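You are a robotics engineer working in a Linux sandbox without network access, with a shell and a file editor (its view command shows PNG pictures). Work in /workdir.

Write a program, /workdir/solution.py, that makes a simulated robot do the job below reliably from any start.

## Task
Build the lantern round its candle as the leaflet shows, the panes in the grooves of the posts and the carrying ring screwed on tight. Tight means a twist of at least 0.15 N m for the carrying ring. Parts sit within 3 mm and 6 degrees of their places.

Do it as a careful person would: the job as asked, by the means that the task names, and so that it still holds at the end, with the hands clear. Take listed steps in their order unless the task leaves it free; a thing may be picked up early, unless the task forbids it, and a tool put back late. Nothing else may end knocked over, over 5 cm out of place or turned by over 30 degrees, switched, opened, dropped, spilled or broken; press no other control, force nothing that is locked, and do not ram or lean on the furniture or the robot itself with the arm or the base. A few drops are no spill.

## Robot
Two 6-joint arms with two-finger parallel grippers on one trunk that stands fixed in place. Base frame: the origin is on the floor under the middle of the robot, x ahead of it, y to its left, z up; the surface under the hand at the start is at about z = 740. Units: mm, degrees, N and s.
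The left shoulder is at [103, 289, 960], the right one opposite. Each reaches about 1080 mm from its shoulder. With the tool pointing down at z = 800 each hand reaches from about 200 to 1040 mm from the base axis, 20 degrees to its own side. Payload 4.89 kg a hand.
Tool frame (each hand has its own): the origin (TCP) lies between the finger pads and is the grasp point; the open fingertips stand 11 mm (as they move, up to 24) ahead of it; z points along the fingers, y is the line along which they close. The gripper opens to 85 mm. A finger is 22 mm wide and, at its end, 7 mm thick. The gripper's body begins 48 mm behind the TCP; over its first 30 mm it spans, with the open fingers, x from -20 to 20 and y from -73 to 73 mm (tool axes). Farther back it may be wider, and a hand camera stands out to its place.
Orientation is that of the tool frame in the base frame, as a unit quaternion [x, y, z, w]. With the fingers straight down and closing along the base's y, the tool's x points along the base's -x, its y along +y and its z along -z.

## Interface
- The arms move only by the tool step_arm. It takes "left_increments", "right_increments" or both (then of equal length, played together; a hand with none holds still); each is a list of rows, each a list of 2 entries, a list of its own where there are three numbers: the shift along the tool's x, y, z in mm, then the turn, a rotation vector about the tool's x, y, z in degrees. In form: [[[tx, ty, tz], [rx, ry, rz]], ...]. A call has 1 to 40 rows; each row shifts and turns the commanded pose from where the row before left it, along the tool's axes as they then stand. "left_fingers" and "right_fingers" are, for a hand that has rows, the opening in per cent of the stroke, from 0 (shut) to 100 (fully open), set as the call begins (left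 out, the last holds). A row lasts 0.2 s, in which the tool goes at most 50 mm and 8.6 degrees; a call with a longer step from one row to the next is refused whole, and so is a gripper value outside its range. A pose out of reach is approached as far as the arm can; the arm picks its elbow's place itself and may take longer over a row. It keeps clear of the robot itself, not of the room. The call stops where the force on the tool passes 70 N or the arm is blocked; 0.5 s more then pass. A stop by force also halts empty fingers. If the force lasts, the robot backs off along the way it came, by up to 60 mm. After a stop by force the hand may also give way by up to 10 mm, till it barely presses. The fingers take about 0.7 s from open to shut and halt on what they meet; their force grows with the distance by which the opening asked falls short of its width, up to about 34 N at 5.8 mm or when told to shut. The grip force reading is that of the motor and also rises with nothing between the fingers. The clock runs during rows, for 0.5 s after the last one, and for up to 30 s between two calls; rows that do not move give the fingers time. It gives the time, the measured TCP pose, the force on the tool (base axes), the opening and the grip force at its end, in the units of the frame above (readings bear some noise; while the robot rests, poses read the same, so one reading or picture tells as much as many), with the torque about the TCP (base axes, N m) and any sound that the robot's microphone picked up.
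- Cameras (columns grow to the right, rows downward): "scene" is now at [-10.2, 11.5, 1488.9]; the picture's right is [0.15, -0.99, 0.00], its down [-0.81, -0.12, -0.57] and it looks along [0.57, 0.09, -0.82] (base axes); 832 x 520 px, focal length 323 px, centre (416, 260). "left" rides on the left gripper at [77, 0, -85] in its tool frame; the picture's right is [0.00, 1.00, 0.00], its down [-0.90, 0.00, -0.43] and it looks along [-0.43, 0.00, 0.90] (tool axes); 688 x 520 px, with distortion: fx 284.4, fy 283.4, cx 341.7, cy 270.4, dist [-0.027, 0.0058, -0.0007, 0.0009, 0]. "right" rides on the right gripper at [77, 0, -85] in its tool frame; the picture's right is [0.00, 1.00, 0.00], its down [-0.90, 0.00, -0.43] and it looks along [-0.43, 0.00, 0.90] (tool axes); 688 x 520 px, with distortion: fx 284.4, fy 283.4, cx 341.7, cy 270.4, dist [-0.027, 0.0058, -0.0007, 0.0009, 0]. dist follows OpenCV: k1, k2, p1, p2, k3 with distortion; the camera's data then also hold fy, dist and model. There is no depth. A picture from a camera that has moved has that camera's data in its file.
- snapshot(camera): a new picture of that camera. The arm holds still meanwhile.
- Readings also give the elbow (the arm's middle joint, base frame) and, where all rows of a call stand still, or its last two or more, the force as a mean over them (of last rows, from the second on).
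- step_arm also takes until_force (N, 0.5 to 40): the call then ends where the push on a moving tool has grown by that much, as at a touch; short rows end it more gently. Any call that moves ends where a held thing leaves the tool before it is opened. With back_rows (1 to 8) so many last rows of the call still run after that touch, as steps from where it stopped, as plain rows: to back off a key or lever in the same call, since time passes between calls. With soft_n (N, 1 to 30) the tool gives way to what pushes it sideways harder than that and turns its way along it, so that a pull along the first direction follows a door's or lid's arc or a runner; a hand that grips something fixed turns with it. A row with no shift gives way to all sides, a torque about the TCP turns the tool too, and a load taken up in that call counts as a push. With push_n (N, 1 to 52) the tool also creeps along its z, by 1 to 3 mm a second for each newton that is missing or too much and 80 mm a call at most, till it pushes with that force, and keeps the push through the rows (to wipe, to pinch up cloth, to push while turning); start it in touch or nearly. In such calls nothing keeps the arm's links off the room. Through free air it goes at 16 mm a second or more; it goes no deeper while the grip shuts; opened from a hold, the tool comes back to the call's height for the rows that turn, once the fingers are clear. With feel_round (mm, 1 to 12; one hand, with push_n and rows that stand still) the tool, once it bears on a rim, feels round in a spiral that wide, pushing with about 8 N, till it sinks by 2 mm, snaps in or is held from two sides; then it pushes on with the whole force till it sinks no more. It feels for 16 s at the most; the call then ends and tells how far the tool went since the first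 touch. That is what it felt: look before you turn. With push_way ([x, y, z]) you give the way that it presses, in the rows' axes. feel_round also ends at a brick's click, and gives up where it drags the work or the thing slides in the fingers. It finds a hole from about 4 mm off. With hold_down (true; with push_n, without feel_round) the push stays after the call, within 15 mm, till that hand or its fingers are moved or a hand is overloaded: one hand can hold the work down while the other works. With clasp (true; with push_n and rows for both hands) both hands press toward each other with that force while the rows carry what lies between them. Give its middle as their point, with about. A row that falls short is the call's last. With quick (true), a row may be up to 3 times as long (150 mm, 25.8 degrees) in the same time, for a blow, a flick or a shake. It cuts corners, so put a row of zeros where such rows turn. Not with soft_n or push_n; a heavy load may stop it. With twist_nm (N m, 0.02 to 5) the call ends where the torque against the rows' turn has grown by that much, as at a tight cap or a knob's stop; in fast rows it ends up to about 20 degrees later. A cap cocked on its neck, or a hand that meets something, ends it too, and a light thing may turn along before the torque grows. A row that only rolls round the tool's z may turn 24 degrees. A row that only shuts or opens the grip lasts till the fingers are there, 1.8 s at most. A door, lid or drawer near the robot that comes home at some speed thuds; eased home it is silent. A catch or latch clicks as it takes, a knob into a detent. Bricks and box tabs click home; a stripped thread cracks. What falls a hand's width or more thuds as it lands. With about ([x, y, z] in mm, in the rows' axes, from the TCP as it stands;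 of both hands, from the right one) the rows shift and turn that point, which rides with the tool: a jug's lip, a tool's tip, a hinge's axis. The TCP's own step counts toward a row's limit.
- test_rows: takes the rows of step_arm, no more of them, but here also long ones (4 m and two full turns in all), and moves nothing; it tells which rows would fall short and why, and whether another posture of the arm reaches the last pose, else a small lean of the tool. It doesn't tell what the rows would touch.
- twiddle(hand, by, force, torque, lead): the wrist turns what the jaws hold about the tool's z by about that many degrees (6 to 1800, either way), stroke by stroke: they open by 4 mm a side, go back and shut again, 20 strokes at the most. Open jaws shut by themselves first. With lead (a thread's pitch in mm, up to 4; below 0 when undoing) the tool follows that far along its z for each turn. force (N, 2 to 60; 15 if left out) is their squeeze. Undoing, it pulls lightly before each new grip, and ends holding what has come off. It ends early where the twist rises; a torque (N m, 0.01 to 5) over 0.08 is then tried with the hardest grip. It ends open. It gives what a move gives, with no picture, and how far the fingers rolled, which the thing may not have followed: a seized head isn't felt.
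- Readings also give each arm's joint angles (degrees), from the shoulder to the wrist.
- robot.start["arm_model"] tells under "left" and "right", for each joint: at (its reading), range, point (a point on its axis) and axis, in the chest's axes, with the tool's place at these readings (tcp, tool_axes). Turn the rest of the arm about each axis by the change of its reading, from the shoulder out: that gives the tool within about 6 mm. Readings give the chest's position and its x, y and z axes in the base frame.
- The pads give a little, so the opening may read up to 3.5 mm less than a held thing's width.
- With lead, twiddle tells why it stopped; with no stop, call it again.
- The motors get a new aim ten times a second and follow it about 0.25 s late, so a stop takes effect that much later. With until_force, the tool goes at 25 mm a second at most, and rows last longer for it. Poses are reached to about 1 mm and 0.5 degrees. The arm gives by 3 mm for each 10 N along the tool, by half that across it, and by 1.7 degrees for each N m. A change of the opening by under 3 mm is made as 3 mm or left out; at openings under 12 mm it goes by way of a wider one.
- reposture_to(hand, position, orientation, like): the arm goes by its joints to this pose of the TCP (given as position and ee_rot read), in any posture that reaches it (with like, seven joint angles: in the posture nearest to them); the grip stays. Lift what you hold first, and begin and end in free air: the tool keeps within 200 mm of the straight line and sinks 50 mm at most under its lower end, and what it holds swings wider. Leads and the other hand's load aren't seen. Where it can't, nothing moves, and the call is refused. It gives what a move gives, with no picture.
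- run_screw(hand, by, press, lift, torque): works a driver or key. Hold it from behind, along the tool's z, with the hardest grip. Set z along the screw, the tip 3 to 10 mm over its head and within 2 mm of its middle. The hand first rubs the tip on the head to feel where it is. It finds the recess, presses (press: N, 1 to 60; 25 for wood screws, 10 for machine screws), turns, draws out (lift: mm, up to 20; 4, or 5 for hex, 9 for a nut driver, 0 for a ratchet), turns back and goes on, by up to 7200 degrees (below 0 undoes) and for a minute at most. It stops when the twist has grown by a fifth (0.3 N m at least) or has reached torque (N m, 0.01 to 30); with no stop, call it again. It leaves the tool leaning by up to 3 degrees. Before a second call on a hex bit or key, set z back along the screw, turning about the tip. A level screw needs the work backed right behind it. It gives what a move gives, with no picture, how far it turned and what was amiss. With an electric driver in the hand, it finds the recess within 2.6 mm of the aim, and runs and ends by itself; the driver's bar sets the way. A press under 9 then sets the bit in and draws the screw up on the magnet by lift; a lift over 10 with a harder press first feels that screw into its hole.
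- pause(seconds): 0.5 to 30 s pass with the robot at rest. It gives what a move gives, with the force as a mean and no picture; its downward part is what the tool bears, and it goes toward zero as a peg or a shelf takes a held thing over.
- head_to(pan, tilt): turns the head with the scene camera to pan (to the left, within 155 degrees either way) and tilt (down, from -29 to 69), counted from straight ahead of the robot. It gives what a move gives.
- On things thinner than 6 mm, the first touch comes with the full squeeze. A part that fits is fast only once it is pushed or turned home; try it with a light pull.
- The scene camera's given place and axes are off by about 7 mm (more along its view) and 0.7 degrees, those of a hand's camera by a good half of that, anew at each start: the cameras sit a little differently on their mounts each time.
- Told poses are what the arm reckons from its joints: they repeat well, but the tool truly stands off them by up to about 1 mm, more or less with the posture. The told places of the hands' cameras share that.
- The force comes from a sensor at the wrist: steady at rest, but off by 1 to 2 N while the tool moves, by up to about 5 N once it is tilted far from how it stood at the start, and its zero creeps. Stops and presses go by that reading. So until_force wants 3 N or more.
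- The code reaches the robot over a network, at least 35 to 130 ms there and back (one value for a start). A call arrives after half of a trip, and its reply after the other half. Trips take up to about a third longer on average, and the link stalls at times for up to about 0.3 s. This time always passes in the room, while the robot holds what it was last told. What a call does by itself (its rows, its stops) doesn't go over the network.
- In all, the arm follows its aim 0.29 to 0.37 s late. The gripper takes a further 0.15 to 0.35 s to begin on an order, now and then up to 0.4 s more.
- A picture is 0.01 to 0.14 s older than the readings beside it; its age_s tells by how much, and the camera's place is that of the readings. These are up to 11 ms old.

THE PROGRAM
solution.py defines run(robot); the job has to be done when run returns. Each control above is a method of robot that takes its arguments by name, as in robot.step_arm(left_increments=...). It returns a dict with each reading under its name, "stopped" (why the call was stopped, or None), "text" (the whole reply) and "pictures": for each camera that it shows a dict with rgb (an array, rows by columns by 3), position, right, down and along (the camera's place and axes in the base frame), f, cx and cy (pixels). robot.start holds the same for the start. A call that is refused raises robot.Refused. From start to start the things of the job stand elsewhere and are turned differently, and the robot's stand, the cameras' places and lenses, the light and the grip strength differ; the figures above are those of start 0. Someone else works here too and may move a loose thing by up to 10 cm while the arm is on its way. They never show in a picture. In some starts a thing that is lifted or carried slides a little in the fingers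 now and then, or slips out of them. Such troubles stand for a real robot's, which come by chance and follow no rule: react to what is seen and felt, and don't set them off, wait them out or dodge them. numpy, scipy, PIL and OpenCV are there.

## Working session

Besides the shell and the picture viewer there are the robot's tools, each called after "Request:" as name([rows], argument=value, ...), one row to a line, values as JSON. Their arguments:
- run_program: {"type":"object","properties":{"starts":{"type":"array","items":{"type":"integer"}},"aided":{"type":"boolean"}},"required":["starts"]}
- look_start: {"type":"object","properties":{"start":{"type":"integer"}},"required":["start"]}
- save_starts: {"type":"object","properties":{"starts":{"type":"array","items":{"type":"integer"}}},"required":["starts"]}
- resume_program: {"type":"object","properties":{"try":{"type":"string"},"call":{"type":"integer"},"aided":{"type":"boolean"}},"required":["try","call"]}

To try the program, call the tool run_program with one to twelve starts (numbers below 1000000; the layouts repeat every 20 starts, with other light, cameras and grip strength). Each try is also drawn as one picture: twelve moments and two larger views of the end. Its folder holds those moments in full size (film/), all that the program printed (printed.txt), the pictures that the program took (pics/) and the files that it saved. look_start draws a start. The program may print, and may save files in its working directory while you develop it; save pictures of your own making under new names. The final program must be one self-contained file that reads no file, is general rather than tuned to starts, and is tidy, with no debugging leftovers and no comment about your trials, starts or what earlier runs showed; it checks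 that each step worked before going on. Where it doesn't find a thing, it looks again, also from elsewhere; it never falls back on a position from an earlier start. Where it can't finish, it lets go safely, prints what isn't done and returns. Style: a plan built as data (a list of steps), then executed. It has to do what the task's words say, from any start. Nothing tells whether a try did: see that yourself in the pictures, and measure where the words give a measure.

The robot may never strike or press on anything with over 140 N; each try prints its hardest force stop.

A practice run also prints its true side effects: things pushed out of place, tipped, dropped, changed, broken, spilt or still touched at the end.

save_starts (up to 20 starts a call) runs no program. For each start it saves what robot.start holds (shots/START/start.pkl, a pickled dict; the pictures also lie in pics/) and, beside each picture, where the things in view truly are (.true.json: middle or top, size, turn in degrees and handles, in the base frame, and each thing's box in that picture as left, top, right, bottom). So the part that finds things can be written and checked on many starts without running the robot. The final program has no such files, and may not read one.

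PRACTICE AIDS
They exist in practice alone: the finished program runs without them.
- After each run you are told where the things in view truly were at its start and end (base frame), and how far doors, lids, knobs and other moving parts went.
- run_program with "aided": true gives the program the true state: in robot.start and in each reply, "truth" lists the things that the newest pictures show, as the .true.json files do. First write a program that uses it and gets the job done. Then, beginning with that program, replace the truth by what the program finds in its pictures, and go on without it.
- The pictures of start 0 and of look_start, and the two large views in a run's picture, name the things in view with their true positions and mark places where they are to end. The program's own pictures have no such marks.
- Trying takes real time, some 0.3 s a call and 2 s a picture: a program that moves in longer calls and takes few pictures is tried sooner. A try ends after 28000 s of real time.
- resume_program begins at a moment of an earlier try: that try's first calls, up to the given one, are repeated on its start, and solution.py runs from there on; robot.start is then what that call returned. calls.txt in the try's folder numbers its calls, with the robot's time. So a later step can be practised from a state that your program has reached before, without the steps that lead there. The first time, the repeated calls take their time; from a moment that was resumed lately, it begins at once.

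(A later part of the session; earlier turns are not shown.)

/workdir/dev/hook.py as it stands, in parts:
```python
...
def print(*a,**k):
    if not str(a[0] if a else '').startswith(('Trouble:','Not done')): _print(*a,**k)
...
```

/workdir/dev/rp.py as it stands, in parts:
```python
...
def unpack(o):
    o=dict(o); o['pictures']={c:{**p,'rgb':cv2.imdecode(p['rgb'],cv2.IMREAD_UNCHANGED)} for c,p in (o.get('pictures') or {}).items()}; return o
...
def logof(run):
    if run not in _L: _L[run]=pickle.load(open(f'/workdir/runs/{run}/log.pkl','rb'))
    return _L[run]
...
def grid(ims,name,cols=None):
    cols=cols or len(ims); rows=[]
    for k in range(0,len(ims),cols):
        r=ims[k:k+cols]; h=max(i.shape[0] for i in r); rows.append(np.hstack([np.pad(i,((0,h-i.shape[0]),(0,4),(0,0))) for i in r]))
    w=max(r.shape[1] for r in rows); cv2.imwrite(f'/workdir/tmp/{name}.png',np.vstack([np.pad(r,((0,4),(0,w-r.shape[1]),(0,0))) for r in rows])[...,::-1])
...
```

Request:
run_program(starts=[160,161,162,163,164,165,166,167,168,169], aided=true)

```text
start 160: the program ran to its end; ended at 1397 s after 521 calls; force stops 0; side effects: none; picture: runs/056_start160/film.png
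truly, at the start (base frame, mm): battery candle middle [310.0, 84.0, 784.0], turned -82.0 degrees; corner post middle [399.0, 474.0, 838.0], turned -68.0 degrees; corner post middle [417.0, 430.0, 838.0], turned -68.0 degrees; corner post middle [435.0, 385.0, 838.0], turned -68.0 degrees; corner post middle [453.0, 341.0, 838.0], turned -68.0 degrees; framed pane middle [604.0, 425.0, 818.0], turned 16.0 degrees; framed pane middle [614.0, 388.0, 818.0], turned 16.0 degrees; framed pane middle [628.0, 340.0, 818.0], turned 16.0 degrees; framed pane middle [638.0, 304.0, 818.0], turned 16.0 degrees; lantern roof middle [396.0, -238.0, 778.0], turned 132.0 degrees; vent hood middle [541.0, -181.0, 745.0], turned -30.0 degrees; carrying ring middle [522.0, -19.0, 748.0], turned 136.0 degrees; pane holder middle [621.0, 364.0, 752.0], turned -74.0 degrees; leaflet middle [760.0, -153.0, 873.0], turned -96.0 degrees; post holder middle [426.0, 408.0, 754.0], turned -68.0 degrees; lantern base middle [490.0, 100.0, 757.0], turned -90.0 degrees
truly, at the end (base frame, mm): battery candle middle [490.0, 101.0, 811.0], turned -71.0 degrees; corner post middle [440.0, 150.0, 836.0], turned 179.0 degrees; corner post middle [540.0, 149.0, 836.0], turned -1.0 degrees; corner post middle [440.0, 50.0, 836.0], turned -1.0 degrees; corner post middle [540.0, 49.0, 836.0], turned -1.0 degrees; framed pane middle [490.0, 150.0, 836.0], turned -1.0 degrees; framed pane middle [440.0, 100.0, 836.0], turned 89.0 degrees; framed pane middle [540.0, 99.0, 836.0], turned 89.0 degrees; framed pane middle [489.0, 50.0, 836.0], turned -1.0 degrees; lantern roof middle [490.0, 100.0, 945.0], turned 89.0 degrees; vent hood middle [491.0, 100.0, 970.0], turned -18.0 degrees; carrying ring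 middle [490.0, 100.0, 1001.0], turned -31.0 degrees; post holder middle [426.0, 408.0, 754.0], turned -68.0 degrees
[ 43   121] ## DROP candle at 0.35 [355.2  88.8 859.7]
[ 44   124] !! do: Trouble dropped
[ 57   163] ## hunted candle 0.88/0.94/0.71 [352.2  89.5 785.3] z.z=1.00 in None true [352.0, 89.0, 784.0] tilt 0 d=[0.2 0.5 1.3]
[155   391] ## DROP post at 0.04 [398.8 466.3 914. ]
[156   394] !! do: Trouble dropped
[168   447] ## hunted post 0.97/0.88/0.70 [379.4 569.6 760.5] z.z=0.18 in None true [379.0, 570.0, 760.0] tilt 100 d=[ 0.4 -0.4  0.5]
[202   530] ## DROP pane at 0.10 [640.5 301.9 916.1]
[203   532] !! do: Trouble dropped
[214   586] ## hunted pane 0.90/0.92/0.72 [638.9 297.7 818.1] z.z=1.00 in pane holder true [639.0, 297.0, 818.0] tilt 3 d=[-0.1  0.7  0.1]
[250   669] ## DROP pane at 0.00 [626.8 343.6 892.7]
[251   671] !! do: Trouble dropped
[263   724] ## hunted pane 0.88/0.88/0.70 [627.1 338.5 818. ] z.z=1.00 in pane holder true [628.0, 338.0, 818.0] tilt 5 d=[-0.9  0.5  0. ]
[370   990] !! grasp: Trouble the fingers do not shut on the vent hood
[373  1004] !! sight: Trouble the vent hood has moved
[384  1030] ## hunted vent hood 0.99/0.95/0.84 [ 607.5 -223.9  746.2] z.z=1.00 in None true [608.0, -225.0, 745.0] tilt 0 d=[-0.5  1.1  1.2]
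The lantern is built.
[521  1397] end; placed 12 real 2013 cpu 269

start 161: the program ran to its end; ended at 828 s after 328 calls; force stops 0; side effects: none; picture: runs/056_start161/film.png
truly, at the start (base frame, mm): battery candle middle [424.0, 113.0, 784.0], turned 165.0 degrees; corner post middle [417.0, 347.0, 838.0], turned -110.0 degrees; corner post middle [401.0, 302.0, 838.0], turned -110.0 degrees; corner post middle [384.0, 257.0, 838.0], turned -110.0 degrees; corner post middle [368.0, 211.0, 838.0], turned -110.0 degrees; framed pane middle [559.0, 340.0, 818.0], turned -8.0 degrees; framed pane middle [553.0, 302.0, 818.0], turned -8.0 degrees; framed pane middle [546.0, 253.0, 818.0], turned -8.0 degrees; framed pane middle [541.0, 215.0, 818.0], turned -8.0 degrees; lantern roof middle [523.0, -196.0, 778.0], turned 163.0 degrees; vent hood middle [374.0, -108.0, 745.0], turned -171.0 degrees; carrying ring middle [378.0, -261.0, 748.0], turned 125.0 degrees; pane holder middle [550.0, 278.0, 752.0], turned -98.0 degrees; post holder middle [393.0, 279.0, 754.0], turned -110.0 degrees; lantern base middle [540.0, 50.0, 757.0], turned -90.0 degrees; leaflet middle [810.0, -168.0, 873.0], turned -98.0 degrees
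truly, at the end (base frame, mm): battery candle middle [540.0, 49.0, 811.0], turned 179.0 degrees; corner post middle [490.0, 100.0, 836.0], turned 180.0 degrees; corner post middle [590.0, 100.0, 836.0], turned 180.0 degrees; corner post middle [490.0, 0.0, 836.0], turned -180.0 degrees; corner post middle [590.0, 0.0, 836.0], turned -179.0 degrees; framed pane middle [705.0, 263.0, 742.0], turned 82.0 degrees; framed pane middle [490.0, 49.0, 836.0], turned -90.0 degrees; framed pane middle [589.0, 50.0, 836.0], turned -90.0 degrees; framed pane middle [540.0, 0.0, 836.0], turned 0.0 degrees; lantern roof middle [523.0, -196.0, 778.0], turned 163.0 degrees; vent hood middle [374.0, -108.0, 745.0], turned -171.0 degrees; carrying ring middle [378.0, -261.0, 748.0], turned 125.0 degrees; post holder middle [393.0, 279.0, 754.0], turned -110.0 degrees
[127   288] ## DROP post at 0.08 [419.8 340.  912.8]
[128   290] !! do: Trouble dropped
[140   326] ## hunted post 0.95/0.95/0.83 [508.1 445.8 749.2] z.z=-0.00 in None true [507.0, 446.0, 748.0] tilt 90 d=[ 1.1 -0.2  1.2]
[178   414] ## DROP pane at 0.10 [542.2 212.5 916.4]
[179   417] !! do: Trouble dropped
[190   456] ## hunted pane 0.90/0.93/0.75 [541.3 207.  818.5] z.z=1.00 in pane holder true [540.0, 207.0, 818.0] tilt 5 d=[1.3 0.  0.5]
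[224   542] ## DROP pane at 0.00 [548.  256.6 893.5]
[225   544] !! do: Trouble dropped
[237   594] ## hunted pane 0.88/0.91/0.77 [548.3 259.3 818.6] z.z=1.00 in pane holder true [547.0, 259.0, 818.0] tilt 3 d=[1.3 0.3 0.6]
[313   778] ## DROP pane at 0.09 [559.1 336.6 898.1]
[314   780] !! do: Trouble dropped
[326   822] ## hunted pane 0.81/0.99/0.83 [706.2 262.7 743.2] z.z=0.00 in None true [705.0, 263.0, 742.0] tilt 90 d=[ 1.2 -0.3  1.2]
[326   822] ## hand over pane
[326   822] ## slide pane [706.2 262.7 743.2]
[326   822] !! slide: Stuck the pane cannot be taken as it lies
[327   824] ## hand over pane
[327   824] ## slide pane [706.2 262.7 743.2]
[327   824] !! slide: Stuck the pane cannot be taken as it lies
[327   824] ## hand over pane
[327   824] ## slide pane [706.2 262.7 743.2]
[327   824] !! slide: Stuck the pane cannot be taken as it lies
[328   828] end; placed 8 real 1219 cpu 203

start 162: the program ran to its end; ended at 737 s after 223 calls; force stops 0; side effects: lantern post0 on the floor; picture: runs/056_start162/film.png
truly, at the start (base frame, mm): battery candle middle [363.0, 15.0, 784.0], turned -121.0 degrees; corner post middle [339.0, 296.0, 838.0], turned -65.0 degrees; corner post middle [360.0, 252.0, 838.0], turned -65.0 degrees; corner post middle [380.0, 209.0, 838.0], turned -65.0 degrees; corner post middle [400.0, 165.0, 838.0], turned -65.0 degrees; framed pane middle [581.0, 297.0, 818.0], turned -17.0 degrees; framed pane middle [570.0, 261.0, 818.0], turned -17.0 degrees; framed pane middle [556.0, 213.0, 818.0], turned -17.0 degrees; framed pane middle [544.0, 177.0, 818.0], turned -17.0 degrees; lantern roof middle [417.0, -413.0, 778.0], turned 92.0 degrees; vent hood middle [515.0, -228.0, 745.0], turned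 6.0 degrees; carrying ring middle [390.0, -132.0, 748.0], turned -81.0 degrees; pane holder middle [563.0, 237.0, 752.0], turned -107.0 degrees; leaflet middle [754.0, -221.0, 873.0], turned -109.0 degrees; post holder middle [370.0, 230.0, 754.0], turned -65.0 degrees; lantern base middle [490.0, 0.0, 757.0], turned -90.0 degrees
truly, at the end (base frame, mm): battery candle middle [490.0, -1.0, 811.0], turned -109.0 degrees; corner post middle [396.0, 300.0, 8.0], turned 173.0 degrees; corner post middle [540.0, 50.0, 836.0], turned -1.0 degrees; corner post middle [440.0, -50.0, 836.0], turned -1.0 degrees; corner post middle [540.0, -51.0, 836.0], turned 0.0 degrees; framed pane middle [581.0, 297.0, 818.0], turned -17.0 degrees; framed pane middle [570.0, 261.0, 818.0], turned -17.0 degrees; framed pane middle [556.0, 213.0, 818.0], turned -17.0 degrees; framed pane middle [544.0, 177.0, 818.0], turned -17.0 degrees; lantern roof middle [417.0, -413.0, 778.0], turned 92.0 degrees; vent hood middle [515.0, -228.0, 745.0], turned 6.0 degrees; carrying ring middle [390.0, -132.0, 748.0], turned -81.0 degrees
[109   265] ## DROP post at 0.00 [359.2 251.4 914.2]
[110   268] !! do: Trouble dropped
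[122   308] ## hunted post 0.83/0.96/0.76 [359.5 251.2 839.1] z.z=1.00 in post holder true [359.0, 252.0, 838.0] tilt 0 d=[ 0.5 -0.8  1.1]
[162   394] !! follow: Trouble the post slipped out of the fingers
[221   675] ## hunted post 0.64/0.55/0.36 [387.8 262.  749.1] z.z=-0.00 in None true [540.0, 50.0, 836.0] tilt 0 d=[-152.2  212.   -86.9]
[221   675] ## hand over post
[221   675] ## slide post [387.8 262.  749.1]
[221   675] !! slide: Stuck the post cannot be taken as it lies
[222   704] ## hand over post
[222   704] ## slide post [387.8 262.  749.1]
[222   704] !! slide: Stuck the post cannot be taken as it lies
[222   704] ## hand over post
[222   704] ## slide post [387.8 262.  749.1]
[222   704] !! slide: Stuck the post cannot be taken as it lies
[223   737] end; placed 4 real 1278 cpu 334

start 163: the program ran to its end; ended at 1137 s after 441 calls; force stops 0; side effects: none; picture: runs/056_start163/film.png
truly, at the start (base frame, mm): battery candle middle [703.0, -157.0, 784.0], turned -94.0 degrees; corner post middle [457.0, 228.0, 838.0], turned -77.0 degrees; corner post middle [468.0, 182.0, 838.0], turned -77.0 degrees; corner post middle [479.0, 135.0, 838.0], turned -77.0 degrees; corner post middle [490.0, 88.0, 838.0], turned -77.0 degrees; framed pane middle [628.0, 234.0, 818.0], turned -8.0 degrees; framed pane middle [623.0, 196.0, 818.0], turned -8.0 degrees; framed pane middle [616.0, 147.0, 818.0], turned -8.0 degrees; framed pane middle [611.0, 109.0, 818.0], turned -8.0 degrees; lantern roof middle [564.0, -492.0, 778.0], turned 30.0 degrees; vent hood middle [421.0, -127.0, 745.0], turned 133.0 degrees; carrying ring middle [456.0, -302.0, 748.0], turned 54.0 degrees; post holder middle [473.0, 158.0, 754.0],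 turned -77.0 degrees; pane holder middle [620.0, 172.0, 752.0], turned -98.0 degrees; lantern base middle [590.0, -100.0, 757.0], turned -90.0 degrees
truly, at the end (base frame, mm): battery candle middle [590.0, -101.0, 811.0], turned -100.0 degrees; corner post middle [540.0, -50.0, 836.0], turned -91.0 degrees; corner post middle [640.0, -50.0, 836.0], turned 0.0 degrees; corner post middle [540.0, -150.0, 836.0], turned -1.0 degrees; corner post middle [640.0, -150.0, 836.0], turned -1.0 degrees; framed pane middle [590.0, -50.0, 836.0], turned -1.0 degrees; framed pane middle [540.0, -100.0, 836.0], turned -91.0 degrees; framed pane middle [640.0, -100.0, 836.0], turned -91.0 degrees; framed pane middle [590.0, -150.0, 836.0], turned -1.0 degrees; lantern roof middle [590.0, -100.0, 945.0], turned -1.0 degrees; vent hood middle [590.0, -100.0, 970.0], turned 118.0 degrees; carrying ring middle [590.0, -100.0, 1001.0], turned 133.0 degrees
[ 88   220] ## DROP post at 0.00 [478.5 134.8 914.5]
[ 89   222] !! do: Trouble dropped
[101   252] ## hunted post 0.85/0.74/0.57 [479.7 133.8 839.2] z.z=1.00 in post holder true [479.0, 135.0, 838.0] tilt 0 d=[ 0.7 -1.2  1.2]
[200   476] ## DROP pane at 0.00 [615.7 150.8 893.5]
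[201   478] !! do: Trouble dropped
[213   527] ## hunted pane 0.89/0.93/0.75 [615.7 145.9 818.6] z.z=1.00 in pane holder true [616.0, 146.0, 818.0] tilt 3 d=[-0.3 -0.1  0.6]
[248   617] ## DROP pane at 0.00 [621.9 193.3 894.6]
[249   620] !! do: Trouble dropped
[261   668] ## hunted pane 0.88/0.93/0.78 [622.9 194.8 818.7] z.z=1.00 in pane holder true [623.0, 195.0, 818.0] tilt 1 d=[-0.1 -0.2  0.7]
The lantern is built.
[441  1137] end; placed 12 real 1601 cpu 222

start 164: the program ran to its end; ended at 970 s after 408 calls; force stops 0; side effects: none; picture: runs/056_start164/film.png
truly, at the start (base frame, mm): battery candle middle [432.0, -359.0, 784.0], turned -48.0 degrees; corner post middle [403.0, 303.0, 838.0], turned -76.0 degrees; corner post middle [415.0, 256.0, 838.0], turned -76.0 degrees; corner post middle [427.0, 210.0, 838.0], turned -76.0 degrees; corner post middle [439.0, 163.0, 838.0], turned -76.0 degrees; framed pane middle [605.0, 395.0, 818.0], turned -14.0 degrees; framed pane middle [595.0, 358.0, 818.0], turned -14.0 degrees; framed pane middle [583.0, 309.0, 818.0], turned -14.0 degrees; framed pane middle [574.0, 272.0, 818.0], turned -14.0 degrees; lantern roof middle [609.0, -184.0, 778.0], turned 170.0 degrees; vent hood middle [443.0, -232.0, 745.0], turned 56.0 degrees; carrying ring middle [368.0, -39.0, 748.0], turned 39.0 degrees; leaflet middle [833.0, -190.0, 873.0], turned -94.0 degrees; pane holder middle [589.0, 333.0, 752.0], turned -104.0 degrees; post holder middle [421.0, 233.0, 754.0], turned -76.0 degrees; lantern base middle [540.0, 50.0, 757.0], turned -90.0 degrees
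truly, at the end (base frame, mm): battery candle middle [539.0, 49.0, 811.0], turned -40.0 degrees; corner post middle [490.0, 100.0, 836.0], turned -90.0 degrees; corner post middle [590.0, 99.0, 836.0], turned 0.0 degrees; corner post middle [490.0, -1.0, 836.0], turned 0.0 degrees; corner post middle [590.0, -1.0, 836.0], turned 0.0 degrees; framed pane middle [604.0, 394.0, 818.0], turned -14.0 degrees; framed pane middle [595.0, 358.0, 818.0], turned -14.0 degrees; framed pane middle [564.0, 234.0, 762.0], turned -14.0 degrees; framed pane middle [540.0, -1.0, 836.0], turned 0.0 degrees; lantern roof middle [609.0, -184.0, 778.0], turned 170.0 degrees; vent hood middle [443.0, -232.0, 745.0], turned 56.0 degrees; carrying ring middle [368.0, -39.0, 748.0], turned 39.0 degrees
[ 44   122] !! grasp: Trouble the fingers do not shut on the candle
[ 50   139] !! sight: Trouble the candle has moved
[ 61   171] ## hunted candle 0.86/0.90/0.61 [ 496.9 -358.5  785.2] z.z=1.00 in None true [497.0, -358.0, 784.0] tilt 0 d=[-0.1 -0.5  1.2]
[ 71   206] ## DROP candle at 0.00 [ 496.  -358.6  860.2]
[ 72   209] !! do: Trouble dropped
[ 84   245] ## hunted candle 0.87/0.90/0.61 [ 496.8 -359.2  785.1] z.z=1.00 in None true [497.0, -358.0, 784.0] tilt 0 d=[-0.2 -1.2  1.1]
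[336   764] !! sight: Trouble the post holder has moved
[394   905] ## DROP pane at 0.00 [584.4 304.9 896.7]
[395   907] !! do: Trouble dropped
[407   955] ## hunted pane 0.78/0.88/0.72 [563.4 232.8 761.9] z.z=0.31 in None true [564.0, 234.0, 762.0] tilt 108 d=[-0.6 -1.2 -0.1]
[407   955] ## hand over pane
[407   955] ## slide pane [563.4 232.8 761.9]
[407   955] !! slide: Stuck the pane cannot be taken as it lies
[407   955] ## hand over pane
[407   955] ## slide pane [563.4 232.8 761.9]
[407   955] !! slide: Stuck the pane cannot be taken as it lies
[407   955] ## hand over pane
[407   955] ## slide pane [563.4 232.8 761.9]
[407   955] !! slide: Stuck the pane cannot be taken as it lies
[408   970] end; placed 6 real 1404 cpu 260

start 165: the program ran to its end; ended at 1486 s after 535 calls; force stops 0; side effects: none; picture: runs/056_start165/film.png
truly, at the start (base frame, mm): battery candle middle [418.0, -136.0, 784.0], turned -18.0 degrees; corner post middle [310.0, 227.0, 838.0], turned -92.0 degrees; corner post middle [309.0, 179.0, 838.0], turned -92.0 degrees; corner post middle [308.0, 131.0, 838.0], turned -92.0 degrees; corner post middle [306.0, 83.0, 838.0], turned -92.0 degrees; framed pane middle [603.0, 290.0, 818.0], turned 14.0 degrees; framed pane middle [612.0, 253.0, 818.0], turned 14.0 degrees; framed pane middle [624.0, 205.0, 818.0], turned 14.0 degrees; framed pane middle [633.0, 168.0, 818.0], turned 14.0 degrees; lantern roof middle [474.0, -289.0, 778.0], turned -80.0 degrees; vent hood middle [409.0, -438.0, 745.0], turned 110.0 degrees; carrying ring middle [326.0, -330.0, 748.0], turned 69.0 degrees; leaflet middle [735.0, -230.0, 873.0], turned -109.0 degrees; pane holder middle [618.0, 229.0, 752.0], turned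 -76.0 degrees; lantern base middle [490.0, 0.0, 757.0], turned -90.0 degrees
truly, at the end (base frame, mm): battery candle middle [490.0, 0.0, 811.0], turned -12.0 degrees; corner post middle [440.0, 50.0, 836.0], turned -91.0 degrees; corner post middle [540.0, 49.0, 836.0], turned 0.0 degrees; corner post middle [440.0, -50.0, 836.0], turned -1.0 degrees; corner post middle [540.0, -51.0, 836.0], turned -1.0 degrees; framed pane middle [491.0, 50.0, 836.0], turned -1.0 degrees; framed pane middle [440.0, 1.0, 836.0], turned -91.0 degrees; framed pane middle [540.0, -1.0, 836.0], turned -91.0 degrees; framed pane middle [490.0, -50.0, 836.0], turned -1.0 degrees; lantern roof middle [490.0, 0.0, 945.0], turned -91.0 degrees; vent hood middle [490.0, 0.0, 970.0], turned 120.0 degrees; carrying ring middle [490.0, 0.0, 1001.0], turned -52.0 degrees
[ 45   123] ## DROP candle at 0.00 [ 418.6 -137.3  860.6]
[ 46   125] !! do: Trouble dropped
[ 58   157] ## hunted candle 0.87/0.95/0.75 [ 419.1 -137.3  785.5] z.z=1.00 in None true [418.0, -137.0, 784.0] tilt 0 d=[ 1.1 -0.3  1.5]
[171   410] !! sight: Trouble the pane has moved
[206   508] ## DROP pane at 0.00 [623.8 208.  893. ]
[207   510] !! do: Trouble dropped
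[219   565] ## hunted pane 0.87/0.91/0.70 [623.6 205.2 818.5] z.z=1.00 in pane holder true [623.0, 205.0, 818.0] tilt 2 d=[0.6 0.2 0.5]
[253   648] ## DROP pane at 0.00 [614.  249.8 893.6]
[254   651] !! do: Trouble dropped
[266   705] ## hunted pane 0.89/0.88/0.67 [614.1 245.2 818.3] z.z=1.00 in pane holder true [613.0, 245.0, 818.0] tilt 5 d=[1.1 0.2 0.3]
[299   792] ## DROP pane at 0.00 [603.1 293.  893. ]
[300   794] !! do: Trouble dropped
[312   852] ## hunted pane 0.91/0.91/0.72 [611.6 289.1 825.9] z.z=0.98 in None true [611.0, 289.0, 825.0] tilt 12 d=[0.6 0.1 0.9]
[345   940] ## DROP roof at 0.00 [ 475.5 -289.2  853.8]
[346   942] !! do: Trouble dropped
[358   998] ## hunted roof 0.99/0.64/0.51 [ 477.  -287.3  779. ] z.z=1.00 in None true [476.0, -287.0, 778.0] tilt 0 d=[ 1.  -0.3  1. ]
[391  1099] ## DROP vent hood at 0.74 [ 485.   -53.2 1026.9]
[392  1102] !! do: Trouble dropped
[403  1127] ## hunted vent hood 0.98/0.93/0.83 [ 527.7 -276.   746.5] z.z=1.00 in None true [527.0, -276.0, 745.0] tilt 0 d=[ 0.7 -0.   1.5]
The lantern is built.
[535  1486] end; placed 12 real 2163 cpu 352

start 166: the program ran to its end; ended at 1337 s after 541 calls; force stops 0; side effects: none; picture: runs/056_start166/film.png
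truly, at the start (base frame, mm): battery candle middle [391.0, -201.0, 784.0], turned -21.0 degrees; corner post middle [403.0, 219.0, 838.0], turned -91.0 degrees; corner post middle [402.0, 171.0, 838.0], turned -91.0 degrees; corner post middle [401.0, 123.0, 838.0], turned -91.0 degrees; corner post middle [400.0, 75.0, 838.0], turned -91.0 degrees; framed pane middle [593.0, 269.0, 818.0], turned 22.0 degrees; framed pane middle [608.0, 234.0, 818.0], turned 22.0 degrees; framed pane middle [627.0, 188.0, 818.0], turned 22.0 degrees; framed pane middle [642.0, 152.0, 818.0], turned 22.0 degrees; lantern roof middle [572.0, -286.0, 778.0], turned -172.0 degrees; vent hood middle [375.0, -428.0, 745.0], turned -127.0 degrees; carrying ring middle [416.0, -291.0, 748.0], turned 9.0 degrees; pane holder middle [618.0, 211.0, 752.0], turned -68.0 degrees; leaflet middle [809.0, -263.0, 873.0], turned -101.0 degrees; post holder middle [401.0, 147.0, 754.0], turned -91.0 degrees; lantern base middle [490.0, -50.0, 757.0], turned -90.0 degrees
truly, at the end (base frame, mm): battery candle middle [490.0, -51.0, 811.0], turned -21.0 degrees; corner post middle [440.0, 0.0, 836.0], turned -91.0 degrees; corner post middle [540.0, -1.0, 836.0], turned -1.0 degrees; corner post middle [440.0, -100.0, 836.0], turned -1.0 degrees; corner post middle [540.0, -101.0, 836.0], turned -1.0 degrees; framed pane middle [490.0, 0.0, 836.0], turned -1.0 degrees; framed pane middle [440.0, -50.0, 836.0], turned 89.0 degrees; framed pane middle [540.0, -51.0, 836.0], turned 89.0 degrees; framed pane middle [489.0, -100.0, 836.0], turned -1.0 degrees; lantern roof middle [490.0, -50.0, 945.0], turned 179.0 degrees; vent hood middle [490.0, -50.0, 970.0], turned -126.0 degrees; carrying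 ring middle [490.0, -50.0, 1001.0], turned -50.0 degrees
[ 39   104] !! sight: Trouble the candle is not where it was seen
[ 51   142] ## hunted candle 0.89/0.92/0.70 [ 307.9 -235.1  785.4] z.z=1.00 in None true [309.0, -235.0, 784.0] tilt 0 d=[-1.1 -0.1  1.4]
[152   364] ## DROP post at 0.49 [435.7 104.9 910.2]
[153   366] !! do: Trouble dropped
[165   400] ## hunted post 0.96/0.93/0.72 [540.5  95.9 748.9] z.z=-0.00 in None true [541.0, 96.0, 748.0] tilt 90 d=[-0.5 -0.1  0.9]
[165   400] ## hand over post
[214   522] ## DROP pane at 0.00 [641.5 150.1 893.1]
[215   525] !! do: Trouble dropped
[227   578] ## hunted pane 0.86/0.87/0.68 [639.1 154.8 818.2] z.z=1.00 in pane holder true [640.0, 154.0, 818.0] tilt 5 d=[-0.9  0.8  0.2]
[290   717] ## DROP pane at 0.00 [608.9 230.8 894.4]
[291   720] !! do: Trouble dropped
[303   764] ## hunted pane 0.88/0.88/0.63 [606.7 233.1 818.4] z.z=1.00 in pane holder true [608.0, 233.0, 818.0] tilt 2 d=[-1.3  0.1  0.4]
[341   848] ## DROP pane at 0.00 [589.6 272.5 893.3]
[342   850] !! do: Trouble dropped
[354   892] ## hunted pane 0.96/0.96/0.81 [592.7 268.9 818.4] z.z=1.00 in pane holder true [594.0, 269.0, 818.0] tilt 3 d=[-1.3 -0.1  0.4]
[414  1040] ## DROP vent hood at 0.41 [ 436.7 -251.4  932.3]
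[415  1042] !! do: Trouble dropped
[427  1067] ## hunted vent hood 0.98/0.93/0.84 [ 468.2 -216.5  746.4] z.z=1.00 in None true [469.0, -217.0, 745.0] tilt 0 d=[-0.8  0.5  1.4]
The lantern is built.
[541  1337] end; placed 12 real 1880 cpu 249

start 167: the program ran to its end; ended at 520 s after 190 calls; force stops 0; side effects: none; picture: runs/056_start167/film.png
truly, at the start (base frame, mm): battery candle middle [522.0, -438.0, 784.0], turned 114.0 degrees; corner post middle [458.0, 314.0, 838.0], turned -100.0 degrees; corner post middle [449.0, 267.0, 838.0], turned -100.0 degrees; corner post middle [441.0, 220.0, 838.0], turned -100.0 degrees; corner post middle [432.0, 173.0, 838.0], turned -100.0 degrees; framed pane middle [707.0, 330.0, 818.0], turned -17.0 degrees; framed pane middle [696.0, 294.0, 818.0], turned -17.0 degrees; framed pane middle [681.0, 246.0, 818.0], turned -17.0 degrees; framed pane middle [670.0, 209.0, 818.0], turned -17.0 degrees; lantern roof middle [567.0, -234.0, 778.0], turned -160.0 degrees; vent hood middle [422.0, 58.0, 745.0], turned -59.0 degrees; carrying ring middle [424.0, -84.0, 748.0], turned -138.0 degrees; pane holder middle [688.0, 270.0, 752.0], turned -107.0 degrees; leaflet middle [872.0, -337.0, 873.0], turned -98.0 degrees; lantern base middle [590.0, 0.0, 757.0], turned -90.0 degrees; post holder middle [445.0, 244.0, 754.0], turned -100.0 degrees
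truly, at the end (base frame, mm): battery candle middle [590.0, 0.0, 811.0], turned 126.0 degrees; corner post middle [540.0, 49.0, 836.0], turned -90.0 degrees; corner post middle [640.0, 49.0, 836.0], turned 180.0 degrees; corner post middle [540.0, -51.0, 836.0], turned 180.0 degrees; corner post middle [640.0, -50.0, 836.0], turned -180.0 degrees; framed pane middle [707.0, 330.0, 818.0], turned -17.0 degrees; framed pane middle [696.0, 294.0, 818.0], turned -17.0 degrees; framed pane middle [683.0, 254.0, 818.0], turned -17.0 degrees; framed pane middle [675.0, 227.0, 825.0], turned -17.0 degrees; lantern roof middle [567.0, -234.0, 778.0], turned -160.0 degrees; vent hood middle [422.0, 58.0, 745.0], turned -59.0 degrees; carrying ring middle [424.0, -84.0, 748.0], turned -138.0 degrees
[164   388] ## DROP pane at 0.00 [670.  205.2 893.7]
[165   391] !! do: Trouble dropped
[177   438] ## hunted pane 0.85/0.82/0.55 [725.5 243.2 827.9] z.z=0.33 in None true [683.0, 254.0, 818.0] tilt 5 d=[ 42.5 -10.8   9.9]
[177   438] ## hand over pane
[179   460] !! sight: Trouble the pane is not where it was seen
[189   505] ## hunted pane 0.88/0.85/0.59 [675.7 226.4 825.2] z.z=0.95 in None true [675.0, 227.0, 825.0] tilt 19 d=[ 0.7 -0.6  0.2]
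[189   505] ## hand over pane
[189   505] ## slide pane [675.7 226.4 825.2]
[189   505] !! slide: Stuck the pane cannot be taken as it lies
[189   505] ## hand over pane
[189   505] ## slide pane [675.7 226.4 825.2]
[189   505] !! slide: Stuck the pane cannot be taken as it lies
[189   505] ## hand over pane
[189   505] ## slide pane [675.7 226.4 825.2]
[189   505] !! slide: Stuck the pane cannot be taken as it lies
[190   520] end; placed 5 real 943 cpu 187

start 168: the program ran to its end; ended at 417 s after 168 calls; force stops 0; side effects: none; picture: runs/056_start168/film.png
truly, at the start (base frame, mm): battery candle middle [481.0, -201.0, 784.0], turned -94.0 degrees; corner post middle [533.0, 380.0, 838.0], turned -97.0 degrees; corner post middle [528.0, 332.0, 838.0], turned -97.0 degrees; corner post middle [522.0, 284.0, 838.0], turned -97.0 degrees; corner post middle [517.0, 237.0, 838.0], turned -97.0 degrees; framed pane middle [678.0, 296.0, 818.0], turned 38.0 degrees; framed pane middle [701.0, 266.0, 818.0], turned 38.0 degrees; framed pane middle [732.0, 226.0, 818.0], turned 38.0 degrees; framed pane middle [755.0, 196.0, 818.0], turned 38.0 degrees; lantern roof middle [672.0, -209.0, 778.0], turned 28.0 degrees; vent hood middle [485.0, 38.0, 745.0], turned -136.0 degrees; carrying ring middle [522.0, -53.0, 748.0], turned -167.0 degrees; pane holder middle [716.0, 246.0, 752.0], turned -52.0 degrees; post holder middle [525.0, 308.0, 754.0], turned -97.0 degrees; lantern base middle [640.0, 50.0, 757.0], turned -90.0 degrees; leaflet middle [945.0, -199.0, 873.0], turned -100.0 degrees
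truly, at the end (base frame, mm): battery candle middle [640.0, 49.0, 811.0], turned -104.0 degrees; corner post middle [590.0, 99.0, 836.0], turned -90.0 degrees; corner post middle [690.0, 99.0, 836.0], turned 180.0 degrees; corner post middle [590.0, -1.0, 836.0], turned -180.0 degrees; corner post middle [690.0, -1.0, 836.0], turned -179.0 degrees; framed pane middle [678.0, 296.0, 818.0], turned 38.0 degrees; framed pane middle [701.0, 266.0, 818.0], turned 38.0 degrees; framed pane middle [727.0, 233.0, 818.0], turned 38.0 degrees; framed pane middle [744.0, 209.0, 825.0], turned 38.0 degrees; lantern roof middle [672.0, -209.0, 778.0], turned 28.0 degrees; vent hood middle [485.0, 38.0, 745.0], turned -136.0 degrees; carrying ring middle [522.0, -53.0, 748.0], turned -167.0 degrees; post holder middle [525.0, 308.0, 754.0], turned -97.0 degrees
[154   365] ## DROP pane at 0.00 [757.5 192.1 893.4]
[155   368] !! do: Trouble dropped
[167   408] ## hunted pane 0.88/0.91/0.59 [743.2 207.9 825.7] z.z=0.95 in None true [744.0, 209.0, 825.0] tilt 18 d=[-0.8 -1.1  0.7]
[167   408] ## hand over pane
[167   408] ## slide pane [743.2 207.9 825.7]
[167   408] !! slide: Stuck the pane cannot be taken as it lies
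[167   408] ## hand over pane
[167   408] ## slide pane [743.2 207.9 825.7]
[167   408] !! slide: Stuck the pane cannot be taken as it lies
[167   408] ## hand over pane
[167   408] ## slide pane [743.2 207.9 825.7]
[167   408] !! slide: Stuck the pane cannot be taken as it lies
[168   416] end; placed 5 real 618 cpu 91

start 169: the program ran to its end; ended at 633 s after 249 calls; force stops 0; side effects: none; picture: runs/056_start169/film.png
truly, at the start (base frame, mm): battery candle middle [342.0, -4.0, 784.0], turned 149.0 degrees; corner post middle [347.0, 331.0, 838.0], turned -101.0 degrees; corner post middle [338.0, 284.0, 838.0], turned -101.0 degrees; corner post middle [329.0, 237.0, 838.0], turned -101.0 degrees; corner post middle [319.0, 190.0, 838.0], turned -101.0 degrees; framed pane middle [482.0, 342.0, 818.0], turned 13.0 degrees; framed pane middle [490.0, 305.0, 818.0], turned 13.0 degrees; framed pane middle [501.0, 256.0, 818.0], turned 13.0 degrees; framed pane middle [510.0, 219.0, 818.0], turned 13.0 degrees; lantern roof middle [501.0, -349.0, 778.0], turned 137.0 degrees; vent hood middle [601.0, -172.0, 745.0], turned -13.0 degrees; carrying ring middle [463.0, -203.0, 748.0], turned 28.0 degrees; leaflet middle [795.0, -207.0, 873.0], turned -102.0 degrees; pane holder middle [496.0, 280.0, 752.0], turned -77.0 degrees; lantern base middle [490.0, 0.0, 757.0], turned -90.0 degrees; post holder middle [333.0, 261.0, 754.0], turned -101.0 degrees
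truly, at the end (base frame, mm): battery candle middle [491.0, -1.0, 811.0], turned 153.0 degrees; corner post middle [440.0, 50.0, 836.0], turned -90.0 degrees; corner post middle [540.0, 49.0, 836.0], turned -180.0 degrees; corner post middle [440.0, -50.0, 836.0], turned -180.0 degrees; corner post middle [540.0, -51.0, 836.0], turned -180.0 degrees; framed pane middle [482.0, 341.0, 818.0], turned 13.0 degrees; framed pane middle [490.0, 305.0, 818.0], turned 13.0 degrees; framed pane middle [509.0, 171.0, 761.0], turned 13.0 degrees; framed pane middle [490.0, -50.0, 836.0], turned 0.0 degrees; lantern roof middle [501.0, -349.0, 778.0], turned 137.0 degrees; vent hood middle [601.0, -172.0, 745.0], turned -13.0 degrees; carrying ring middle [463.0, -203.0, 748.0], turned 28.0 degrees; pane holder middle [496.0, 280.0, 752.0], turned -77.0 degrees
[ 44   117] ## DROP candle at 0.13 [349.   -5.2 860.3]
[ 45   120] !! do: Trouble dropped
[ 57   154] ## hunted candle 0.88/0.95/0.77 [349.6  -6.  785.4] z.z=1.00 in None true [350.0, -5.0, 784.0] tilt 0 d=[-0.4 -1.   1.4]
[164   372] ## DROP post at 0.95 [436.3  87.3 889.4]
[165   375] !! do: Trouble dropped
[177   424] ## hunted post 0.94/0.81/0.64 [434.7  87.  822.2] z.z=1.00 in None true [435.0, 88.0, 822.0] tilt 0 d=[-0.3 -1.   0.2]
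[235   563] ## DROP pane at 0.02 [502.5 252.  897.4]
[236   566] !! do: Trouble dropped
[248   614] ## hunted pane 0.70/0.96/0.67 [508.  170.6 762.3] z.z=0.28 in None true [509.0, 171.0, 761.0] tilt 106 d=[-1.  -0.4  1.3]
[248   614] ## hand over pane
[248   614] ## slide pane [508.  170.6 762.3]
[248   614] !! slide: Stuck the pane cannot be taken as it lies
[248   614] ## hand over pane
[248   614] ## slide pane [508.  170.6 762.3]
[248   614] !! slide: Stuck the pane cannot be taken as it lies
[248   614] ## hand over pane
[248   614] ## slide pane [508.  170.6 762.3]
[248   614] !! slide: Stuck the pane cannot be taken as it lies
[249   633] end; placed 6 real 995 cpu 187
```

```bash
cd /workdir; cp tmp/final_c.py solution.py; cut -c1-175 runs/056_start164/dev.txt | awk '{n=substr($0,2,3)+0} n>=100 && n<=400' | grep -v "feel free" | head -120
```

```text
[104   295] feel touch z 822.8 left 34.4 F [-0.1  0.3  0.7]
[108   299] check True 0.85/0.89/0.66 free 0.85/0.86/0.64 true [539.0, 49.0, 811.0] tilt 0 d=[0.8 0.2 0.1]
[108   299] == stand the far right post in its socket
[110   309] take left post cost 0 tool tilt 0
[112   312] sight 0.93/0.95/0.68 [438.9 162.9 838.6] tilt 0.2 true [439.0, 163.0, 838.0] tilt 0 d=[-0.1 -0.1  0.6]
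[114   316] sight 0.92/0.94/0.72 [439.1 163.8 838.6] tilt 0.2 true [439.0, 163.0, 838.0] tilt 0 d=[0.1 0.8 0.6]
[117   325] held 16.0 F 41.8 [ 0.   0.  -0.1  0.  -0.1  0. ]
[121   335] in hand seen [-0.4 -0.5 -1.6 -0.2 -0.4  0. ] used [-0.  -0.1 -1.6] ag 0.94/0.92/0.85 true [590.0, -31.0, 888.0] tilt 0 d=[0.2 0.1 2.1]
[128   348] feel touch z 883.6 left 35.6 F [-0.2  2.5  0.4]
[132   352] check True 0.94/0.78/0.65 free 0.94/0.79/0.66 true [590.0, -1.0, 836.0] tilt 0 d=[-0.3  0.1  0.6]
[132   352] == stand the near right post in its socket
[134   360] take left post cost 0 tool tilt 0
[136   363] sight 0.87/0.93/0.55 [427.2 209.2 838.6] tilt 0.2 true [427.0, 210.0, 838.0] tilt 0 d=[ 0.2 -0.8  0.6]
[138   367] sight 0.83/0.94/0.58 [427.3 209.7 838.6] tilt 0.1 true [427.0, 210.0, 838.0] tilt 0 d=[ 0.3 -0.3  0.6]
[142   376] held 16.0 F 42.4 [ 0.5  0.   0.   0.  -0.2  0. ]
[146   384] in hand seen [ 0.9 -0.3 -1.7 -0.1 -0.1 -0. ] used [ 0.2 -0.1 -1.7] ag 0.94/0.88/0.77 true [489.0, -31.0, 888.0] tilt 0 d=[ 0.6 -0.4  2. ]
[151   395] feel touch z 883.6 left 35.6 F [-0.3  0.8  0.3]
[155   399] check True 0.97/0.62/0.45 free 0.98/0.57/0.47 true [490.0, 0.0, 836.0] tilt 0 d=[-0.3 -0.7  0.6]
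[155   399] == stand the far left post in its socket
[155   399] take left post cost 0 tool tilt 0
[157   405] sight 0.92/0.92/0.56 [415.  255.6 838.6] tilt 0.2 true [415.0, 256.0, 838.0] tilt 0 d=[-0.  -0.4  0.6]
[159   409] sight 0.85/0.92/0.58 [415.1 256.2 838.6] tilt 0.2 true [415.0, 256.0, 838.0] tilt 0 d=[0.1 0.2 0.6]
[163   419] held 16.0 F 42.0 [-0.1  0.  -0.2  0.   0.1  0. ]
[167   425] in hand seen [ 0.4 -0.2 -1.5  0.  -0.1 -0. ] used [ 0.  -0.  -1.5] ag 0.96/0.91/0.79 true [589.0, 129.0, 888.0] tilt 0 d=[-0.   0.1  1.2]
[172   436] feel touch z 883.3 left 35.3 F [ 0.4  1.3 -0.2]
[176   440] check True 0.95/0.81/0.66 free 0.95/0.90/0.75 true [590.0, 99.0, 836.0] tilt 0 d=[-0.1  0.1  0.7]
[176   440] == stand the near left post in its socket
[176   440] take left post cost 0 tool tilt 0
[178   444] sight 0.96/0.94/0.71 [402.8 301.9 838.6] tilt 0.5 true [403.0, 303.0, 838.0] tilt 0 d=[-0.2 -1.1  0.6]
[180   447] sight 0.96/0.93/0.72 [402.8 301.9 838.6] tilt 0.8 true [403.0, 303.0, 838.0] tilt 0 d=[-0.2 -1.1  0.6]
[183   456] held 16.0 F 41.9 [ 0.6  0.  -0.3 -0.  -0.2  0. ]
[187   463] in hand seen [ 1.   0.4 -1.  -0.2  1.3 -0. ] used [ 0.3  0.1 -1. ] ag 0.89/0.76/0.64 true [492.0, 130.0, 888.0] tilt 1 d=[-0.9 -0.1  1.4]
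[192   476] feel touch z 895.1 left 7.1 F [0.5 1.  0.6]
[193   478] miss (0, 0)
[196   480] in hand seen [-2.6 -0.5 -0.8  0.1 -0.3 -0. ] used [-1.8 -0.4 -0.8] ag 0.89/0.78/0.66 true [492.0, 129.0, 888.0] tilt 0 d=[-1.1  0.5  0.4]
[200   492] feel touch z 895.1 left 6.5 F [0.5 1.3 0. ]
[201   494] miss (0, 1.5)
[204   496] in hand seen [-2.8 -0.4 -0.6  0.1 -0.4 -0. ] used [-2.  -0.3 -0.6] ag 0.88/0.80/0.67 true [491.0, 129.0, 888.0] tilt 0 d=[-1.   0.4  0.9]
[210   512] feel touch z 895.1 left 5.9 F [-0.3  1.1 -0.6]
[211   514] miss (0, -1.5)
[214   516] in hand seen [-2.8 -0.5 -0.7  0.1 -0.5 -0. ] used [-2.  -0.3 -0.7] ag 0.89/0.79/0.66 true [490.0, 129.0, 889.0] tilt 0 d=[-0.4 -0.   0.5]
[219   530] feel touch z 895.2 left 6.0 F [-0.1  1.3 -0.3]
[220   532] miss (0, 0)
[223   534] in hand seen [-3.  -0.8 -0.7  0.1 -0.5 -0. ] used [-2.3 -0.6 -0.7] ag 0.88/0.79/0.66 true [490.0, 129.0, 888.0] tilt 0 d=[-0.9 -0.1  1. ]
[229   550] feel touch z 895.3 left 6.0 F [ 0.1  0.9 -0.4]
[230   554] miss (0, 1.5)
[233   555] in hand seen [-2.9 -0.3 -0.6  0.1 -0.5 -0. ] used [-2.1 -0.2 -0.6] ag 0.87/0.79/0.67 true [489.0, 130.0, 888.0] tilt 0 d=[-0.6 -0.3  0.9]
[238   569] feel touch z 895.1 left 5.9 F [-0.4  1.3 -0.1]
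[239   571] miss (0, -1.5)
[242   573] in hand seen [-3.  -0.5 -0.8  0.1 -0.6 -0. ] used [-2.3 -0.4 -0.8] ag 0.87/0.79/0.66 true [489.0, 129.0, 889.0] tilt 0 d=[-0.4 -0.1  0.8]
[249   589] feel touch z 896.0 left 6.8 F [-0.4  1.  -1.4]
[250   591] miss (1.5, 0)
[253   593] in hand seen [-4.2 -0.7 -0.7  0.2 -1.2 -0. ] used [-3.5 -0.6 -0.7] ag 0.89/0.77/0.65 true [490.0, 130.0, 888.0] tilt 1 d=[-1.  -0.4  1.1]
[258   608] feel touch z 895.5 left 6.8 F [-0.7  1.2 -0.6]
[259   610] miss (-1.5, 0)
[262   612] in hand seen [-3.9 -0.5 -0.9  0.1 -1.1 -0. ] used [-3.2 -0.4 -0.9] ag 0.87/0.79/0.66 true [489.0, 129.0, 888.0] tilt 0 d=[-0.3  0.4  0.8]
[269   628] feel touch z 895.5 left 6.3 F [-0.3  1.3 -0.5]
[270   630] miss (1.8, 1.8)
[273   632] in hand seen [-4.2 -0.7 -0.3  0.1 -1.2 -0. ] used [-3.6 -0.6 -0.3] ag 0.87/0.80/0.66 true [489.0, 129.0, 888.0] tilt 0 d=[-0.7  0.2  0.3]
[280   648] feel touch z 895.3 left 5.1 F [-0.5  1.1 -0.1]
[281   650] miss (-1.8, -1.8)
[284   652] in hand seen [-3.9 -0.4 -0.4  0.1 -1.  -0. ] used [-3.3 -0.3 -0.3] ag 0.87/0.79/0.66 true [489.0, 130.0, 889.0] tilt 0 d=[-0.7 -0.4  0. ]
[288   665] feel touch z 896.0 left 6.8 F [ 0.4  1.3 -0.9]
[289   667] miss (1.8, -1.8)
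[292   669] in hand seen [-4.4 -0.2 -0.7  0.1 -1.2 -0. ] used [-3.8 -0.2 -0.7] ag 0.89/0.80/0.67 true [490.0, 130.0, 888.0] tilt 1 d=[-0.6 -0.6  0.7]
[296   681] feel touch z 895.2 left 6.4 F [-0.4  1.2 -0.8]
[297   683] miss (-1.8, 1.8)
[300   684] in hand seen [-4.2 -0.5 -0.6  0.1 -1.3 -0. ] used [-3.5 -0.5 -0.6] ag 0.87/0.79/0.67 true [490.0, 129.0, 888.0] tilt 0 d=[-0.7  0.1  0.5]
[307   700] feel touch z 895.2 left 5.7 F [-0.4  1.4 -0.2]
[308   702] miss (0, 3)
[311   704] in hand seen [-4.4 -0.5 -0.6  0.1 -1.3 -0. ] used [-3.8 -0.4 -0.6] ag 0.87/0.79/0.67 true [490.0, 130.0, 888.0] tilt 0 d=[-0.6 -0.4  0.3]
[315   716] feel touch z 895.4 left 6.5 F [-0.5  1.2  0.2]
[316   718] miss (0, -3)
[319   720] in hand seen [-4.3 -0.6 -0.5  0.1 -1.3 -0. ] used [-3.7 -0.5 -0.5] ag 0.87/0.78/0.66 true [490.0, 130.0, 888.0] tilt 0 d=[-0.8 -0.3  0.1]
[324   735] feel touch z 893.5 left 3.9 F [-0.2  1.4 -1.1]
[325   738] miss (3.2, 0)
[328   739] in hand seen [-7.8 -0.3 -0.8  0.1 -3.  -0. ] used [-7.4 -0.3 -0.8] ag 0.90/0.80/0.67 true [490.0, 129.0, 888.0] tilt 2 d=[0.1 0.2 0.3]
[332   752] feel touch z 895.5 left 6.6 F [-0.3  1.5  0.3]
[333   754] miss (-3.2, 0)
[333   754] lay post
[336   764]  cand post holder 1p tumbled=False 0.92/0.84/0.73 [456.  83. 755.] 1.00 | 0.90/0.83/0.70 [456.  66. 755.] 1.00
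[336   764] locate post holder True 1p [456.   83.5 754.7] z.z=1.00 true [451.0, 104.0, 768.0] tilt 35 d=[  5.  -20.5 -13.3]
[336   764] !! sight: Trouble the post holder has moved
[337   771] == stand the near left post in its socket
[342   783] in hand seen [-1.   0.1 -0.6 -0.1 -0.6 -0. ] used [-0.2  0.  -0.5] ag 0.97/0.78/0.61 true [489.0, 129.0, 889.0] tilt 0 d=[-0.5 -0.5  1. ]
[349   796] feel touch z 883.4 left 35.1 F [-0.1  0.8  0.1]
[353   800] check True 0.97/0.74/0.47 free 0.97/0.75/0.48 true [490.0, 100.0, 836.0] tilt 0 d=[-0.1 -0.7  0.7]
[353   800] == slide the right pane down its grooves
[355   810] take left pane cost 0 tool tilt 0
[357   814]  cand pane holder 1p tumbled=False 0.84/0.38/0.24 [588. 329. 814.] 1.00 | 0.70/0.31/0.20 [599. 372. 814.] 1.00
[357   814] sight 0.93/0.82/0.57 [573.5 271.8 818.1] tilt 2.4 true [574.0, 272.0, 818.0] tilt 3 d=[-0.5 -0.2  0.1]
[357   814] locate post holder True 1p [449.6  79.7 754.7] z.z=1.00 true [451.0, 104.0, 768.0] tilt 35 d=[ -1.4 -24.3 -13.3]
[359   821]  cand pane holder 2p tumbled=False 0.85/0.52/0.35 [589. 334. 814.] 1.00 | 0.84/0.47/0.31 [589. 333. 814.] 1.00
[359   821] sight 0.80/0.83/0.56 [573.4 272.  818.1] tilt 2.3 true [574.0, 272.0, 818.0] tilt 3 d=[-0.6 -0.   0.1]
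[365   837] held 4.0 F 38.6 [-0.   0.   0.8  0.   0.   0. ]
[370   848] in hand seen [ 0.1 -0.4 -1.3 -0.1 -0.1  0.2] used [ 0.  -0.  -1.3] ag 0.87/0.92/0.73 true [540.0, -31.0, 1030.0] tilt 0 d=[-0.6  0.3  0.7]
[377   868] feel touch z 897.3 left 35.2 F [-0.8  1.   0. ]
[381   872] check True 0.75/0.83/0.57 free 0.74/0.83/0.57 true [540.0, -1.0, 836.0] tilt 0 d=[-0.3  0.2  0.1]
[381   872] == slide the far pane down its grooves
[381   872] take left pane cost 0 tool tilt 0
[383   880]  cand pane holder 1p tumbled=False 0.71/0.52/0.33 [589. 330. 814.] 1.00 | 0.59/0.32/0.17 [585. 338. 814.] 1.00
[383   880] sight 0.87/0.96/0.78 [582.8 308.1 818.1] tilt 2.5 true [583.0, 309.0, 818.0] tilt 3 d=[-0.2 -0.9  0.1]
[385   886] sight 0.80/0.87/0.65 [582.5 308.6 818.1] tilt 2.6 true [583.0, 309.0, 818.0] tilt 3 d=[-0.5 -0.4  0.1]
[391   899] held 4.0 F 38.5 [0.1 0.  1.1 0.  0.1 0. ]
[394   905] ## DROP pane at 0.00 [584.4 304.9 896.7]
[395   907] !! do: Trouble dropped
[396   908] == slide the far pane down its grooves
[396   908] hunt pane from [584.4 304.9 896.7]
```

```bash
cd /workdir; cat > tmp/t1.py <<'E'
exec(open('/workdir/dev/rp.py').read())
run='056_start164'
log,_=logof(run)
ims=[]
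for n in (180,186,187,195,327,336):
    cam=log[n][1]; ims.append(cv2.resize(unpack(log[n][2])['pictures'][cam]['rgb'],None,fx=.75,fy=.75)); 
last=None
for n,e in enumerate(log):
    if isinstance(e[2],dict) and e[2].get('truth'):
        for t in e[2]['truth']:
            if t['name']=='post holder':
                s=(t['centre'],t['tilt'])
                if s!=last: print(n,s); last=s
for n in range(183,194): print(n,log[n][0],log[n][2].get('left_position'),log[n][2].get('left_wrist_force'),log[n][2].get('left_moment'),log[n][2].get('sound'))
grid(ims,'t1',3)
E
python3 tmp/t1.py
```

```text
0 ([421.0, 233.0, 754.0], 0)
184 ([412.0, 236.0, 809.0], 15)
185 ([456.0, 103.0, 769.0], 43)
190 ([455.0, 103.0, 769.0], 41)
192 ([454.0, 103.0, 769.0], 39)
238 ([454.0, 103.0, 769.0], 38)
244 ([454.0, 103.0, 769.0], 39)
245 ([454.0, 103.0, 769.0], 38)
249 ([453.0, 103.0, 768.0], 37)
323 ([453.0, 103.0, 768.0], 38)
324 ([451.0, 104.0, 768.0], 35)
183 step_arm [401.9, 302.0, 884.7] [-0.2, 1.0, 0.3] [-0.11, -0.04, 0.03] None
184 step_arm [402.0, 302.2, 959.2] [-0.1, 0.8, -3.6] [0.05, 0.0, 0.01] None
185 step_arm [490.5, 129.8, 934.2] [-0.1, 1.1, -1.0] [-0.16, 0.0, 0.03] None
186 snapshot None None None None
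187 snapshot None None None None
188 step_arm [489.2, 99.2, 933.1] [-0.3, 1.5, -1.2] [-0.2, -0.02, 0.03] None
189 step_arm [489.2, 99.2, 901.1] [1.5, 0.8, -0.5] [-0.06, -0.16, 0.01] None
190 step_arm [489.4, 99.2, 897.9] [1.5, 1.0, 2.8] [-0.1, -0.28, 0.03] None
191 step_arm [489.0, 99.4, 897.8] [2.3, -0.3, 2.4] [-0.16, -0.29, 0.02] None
192 step_arm [488.2, 99.9, 894.2] [0.5, 1.0, 0.6] [-0.14, -0.14, 0.03] None
193 step_arm [487.9, 100.0, 932.9] [0.0, 1.2, -1.6] [-0.14, -0.01, 0.01] None
```

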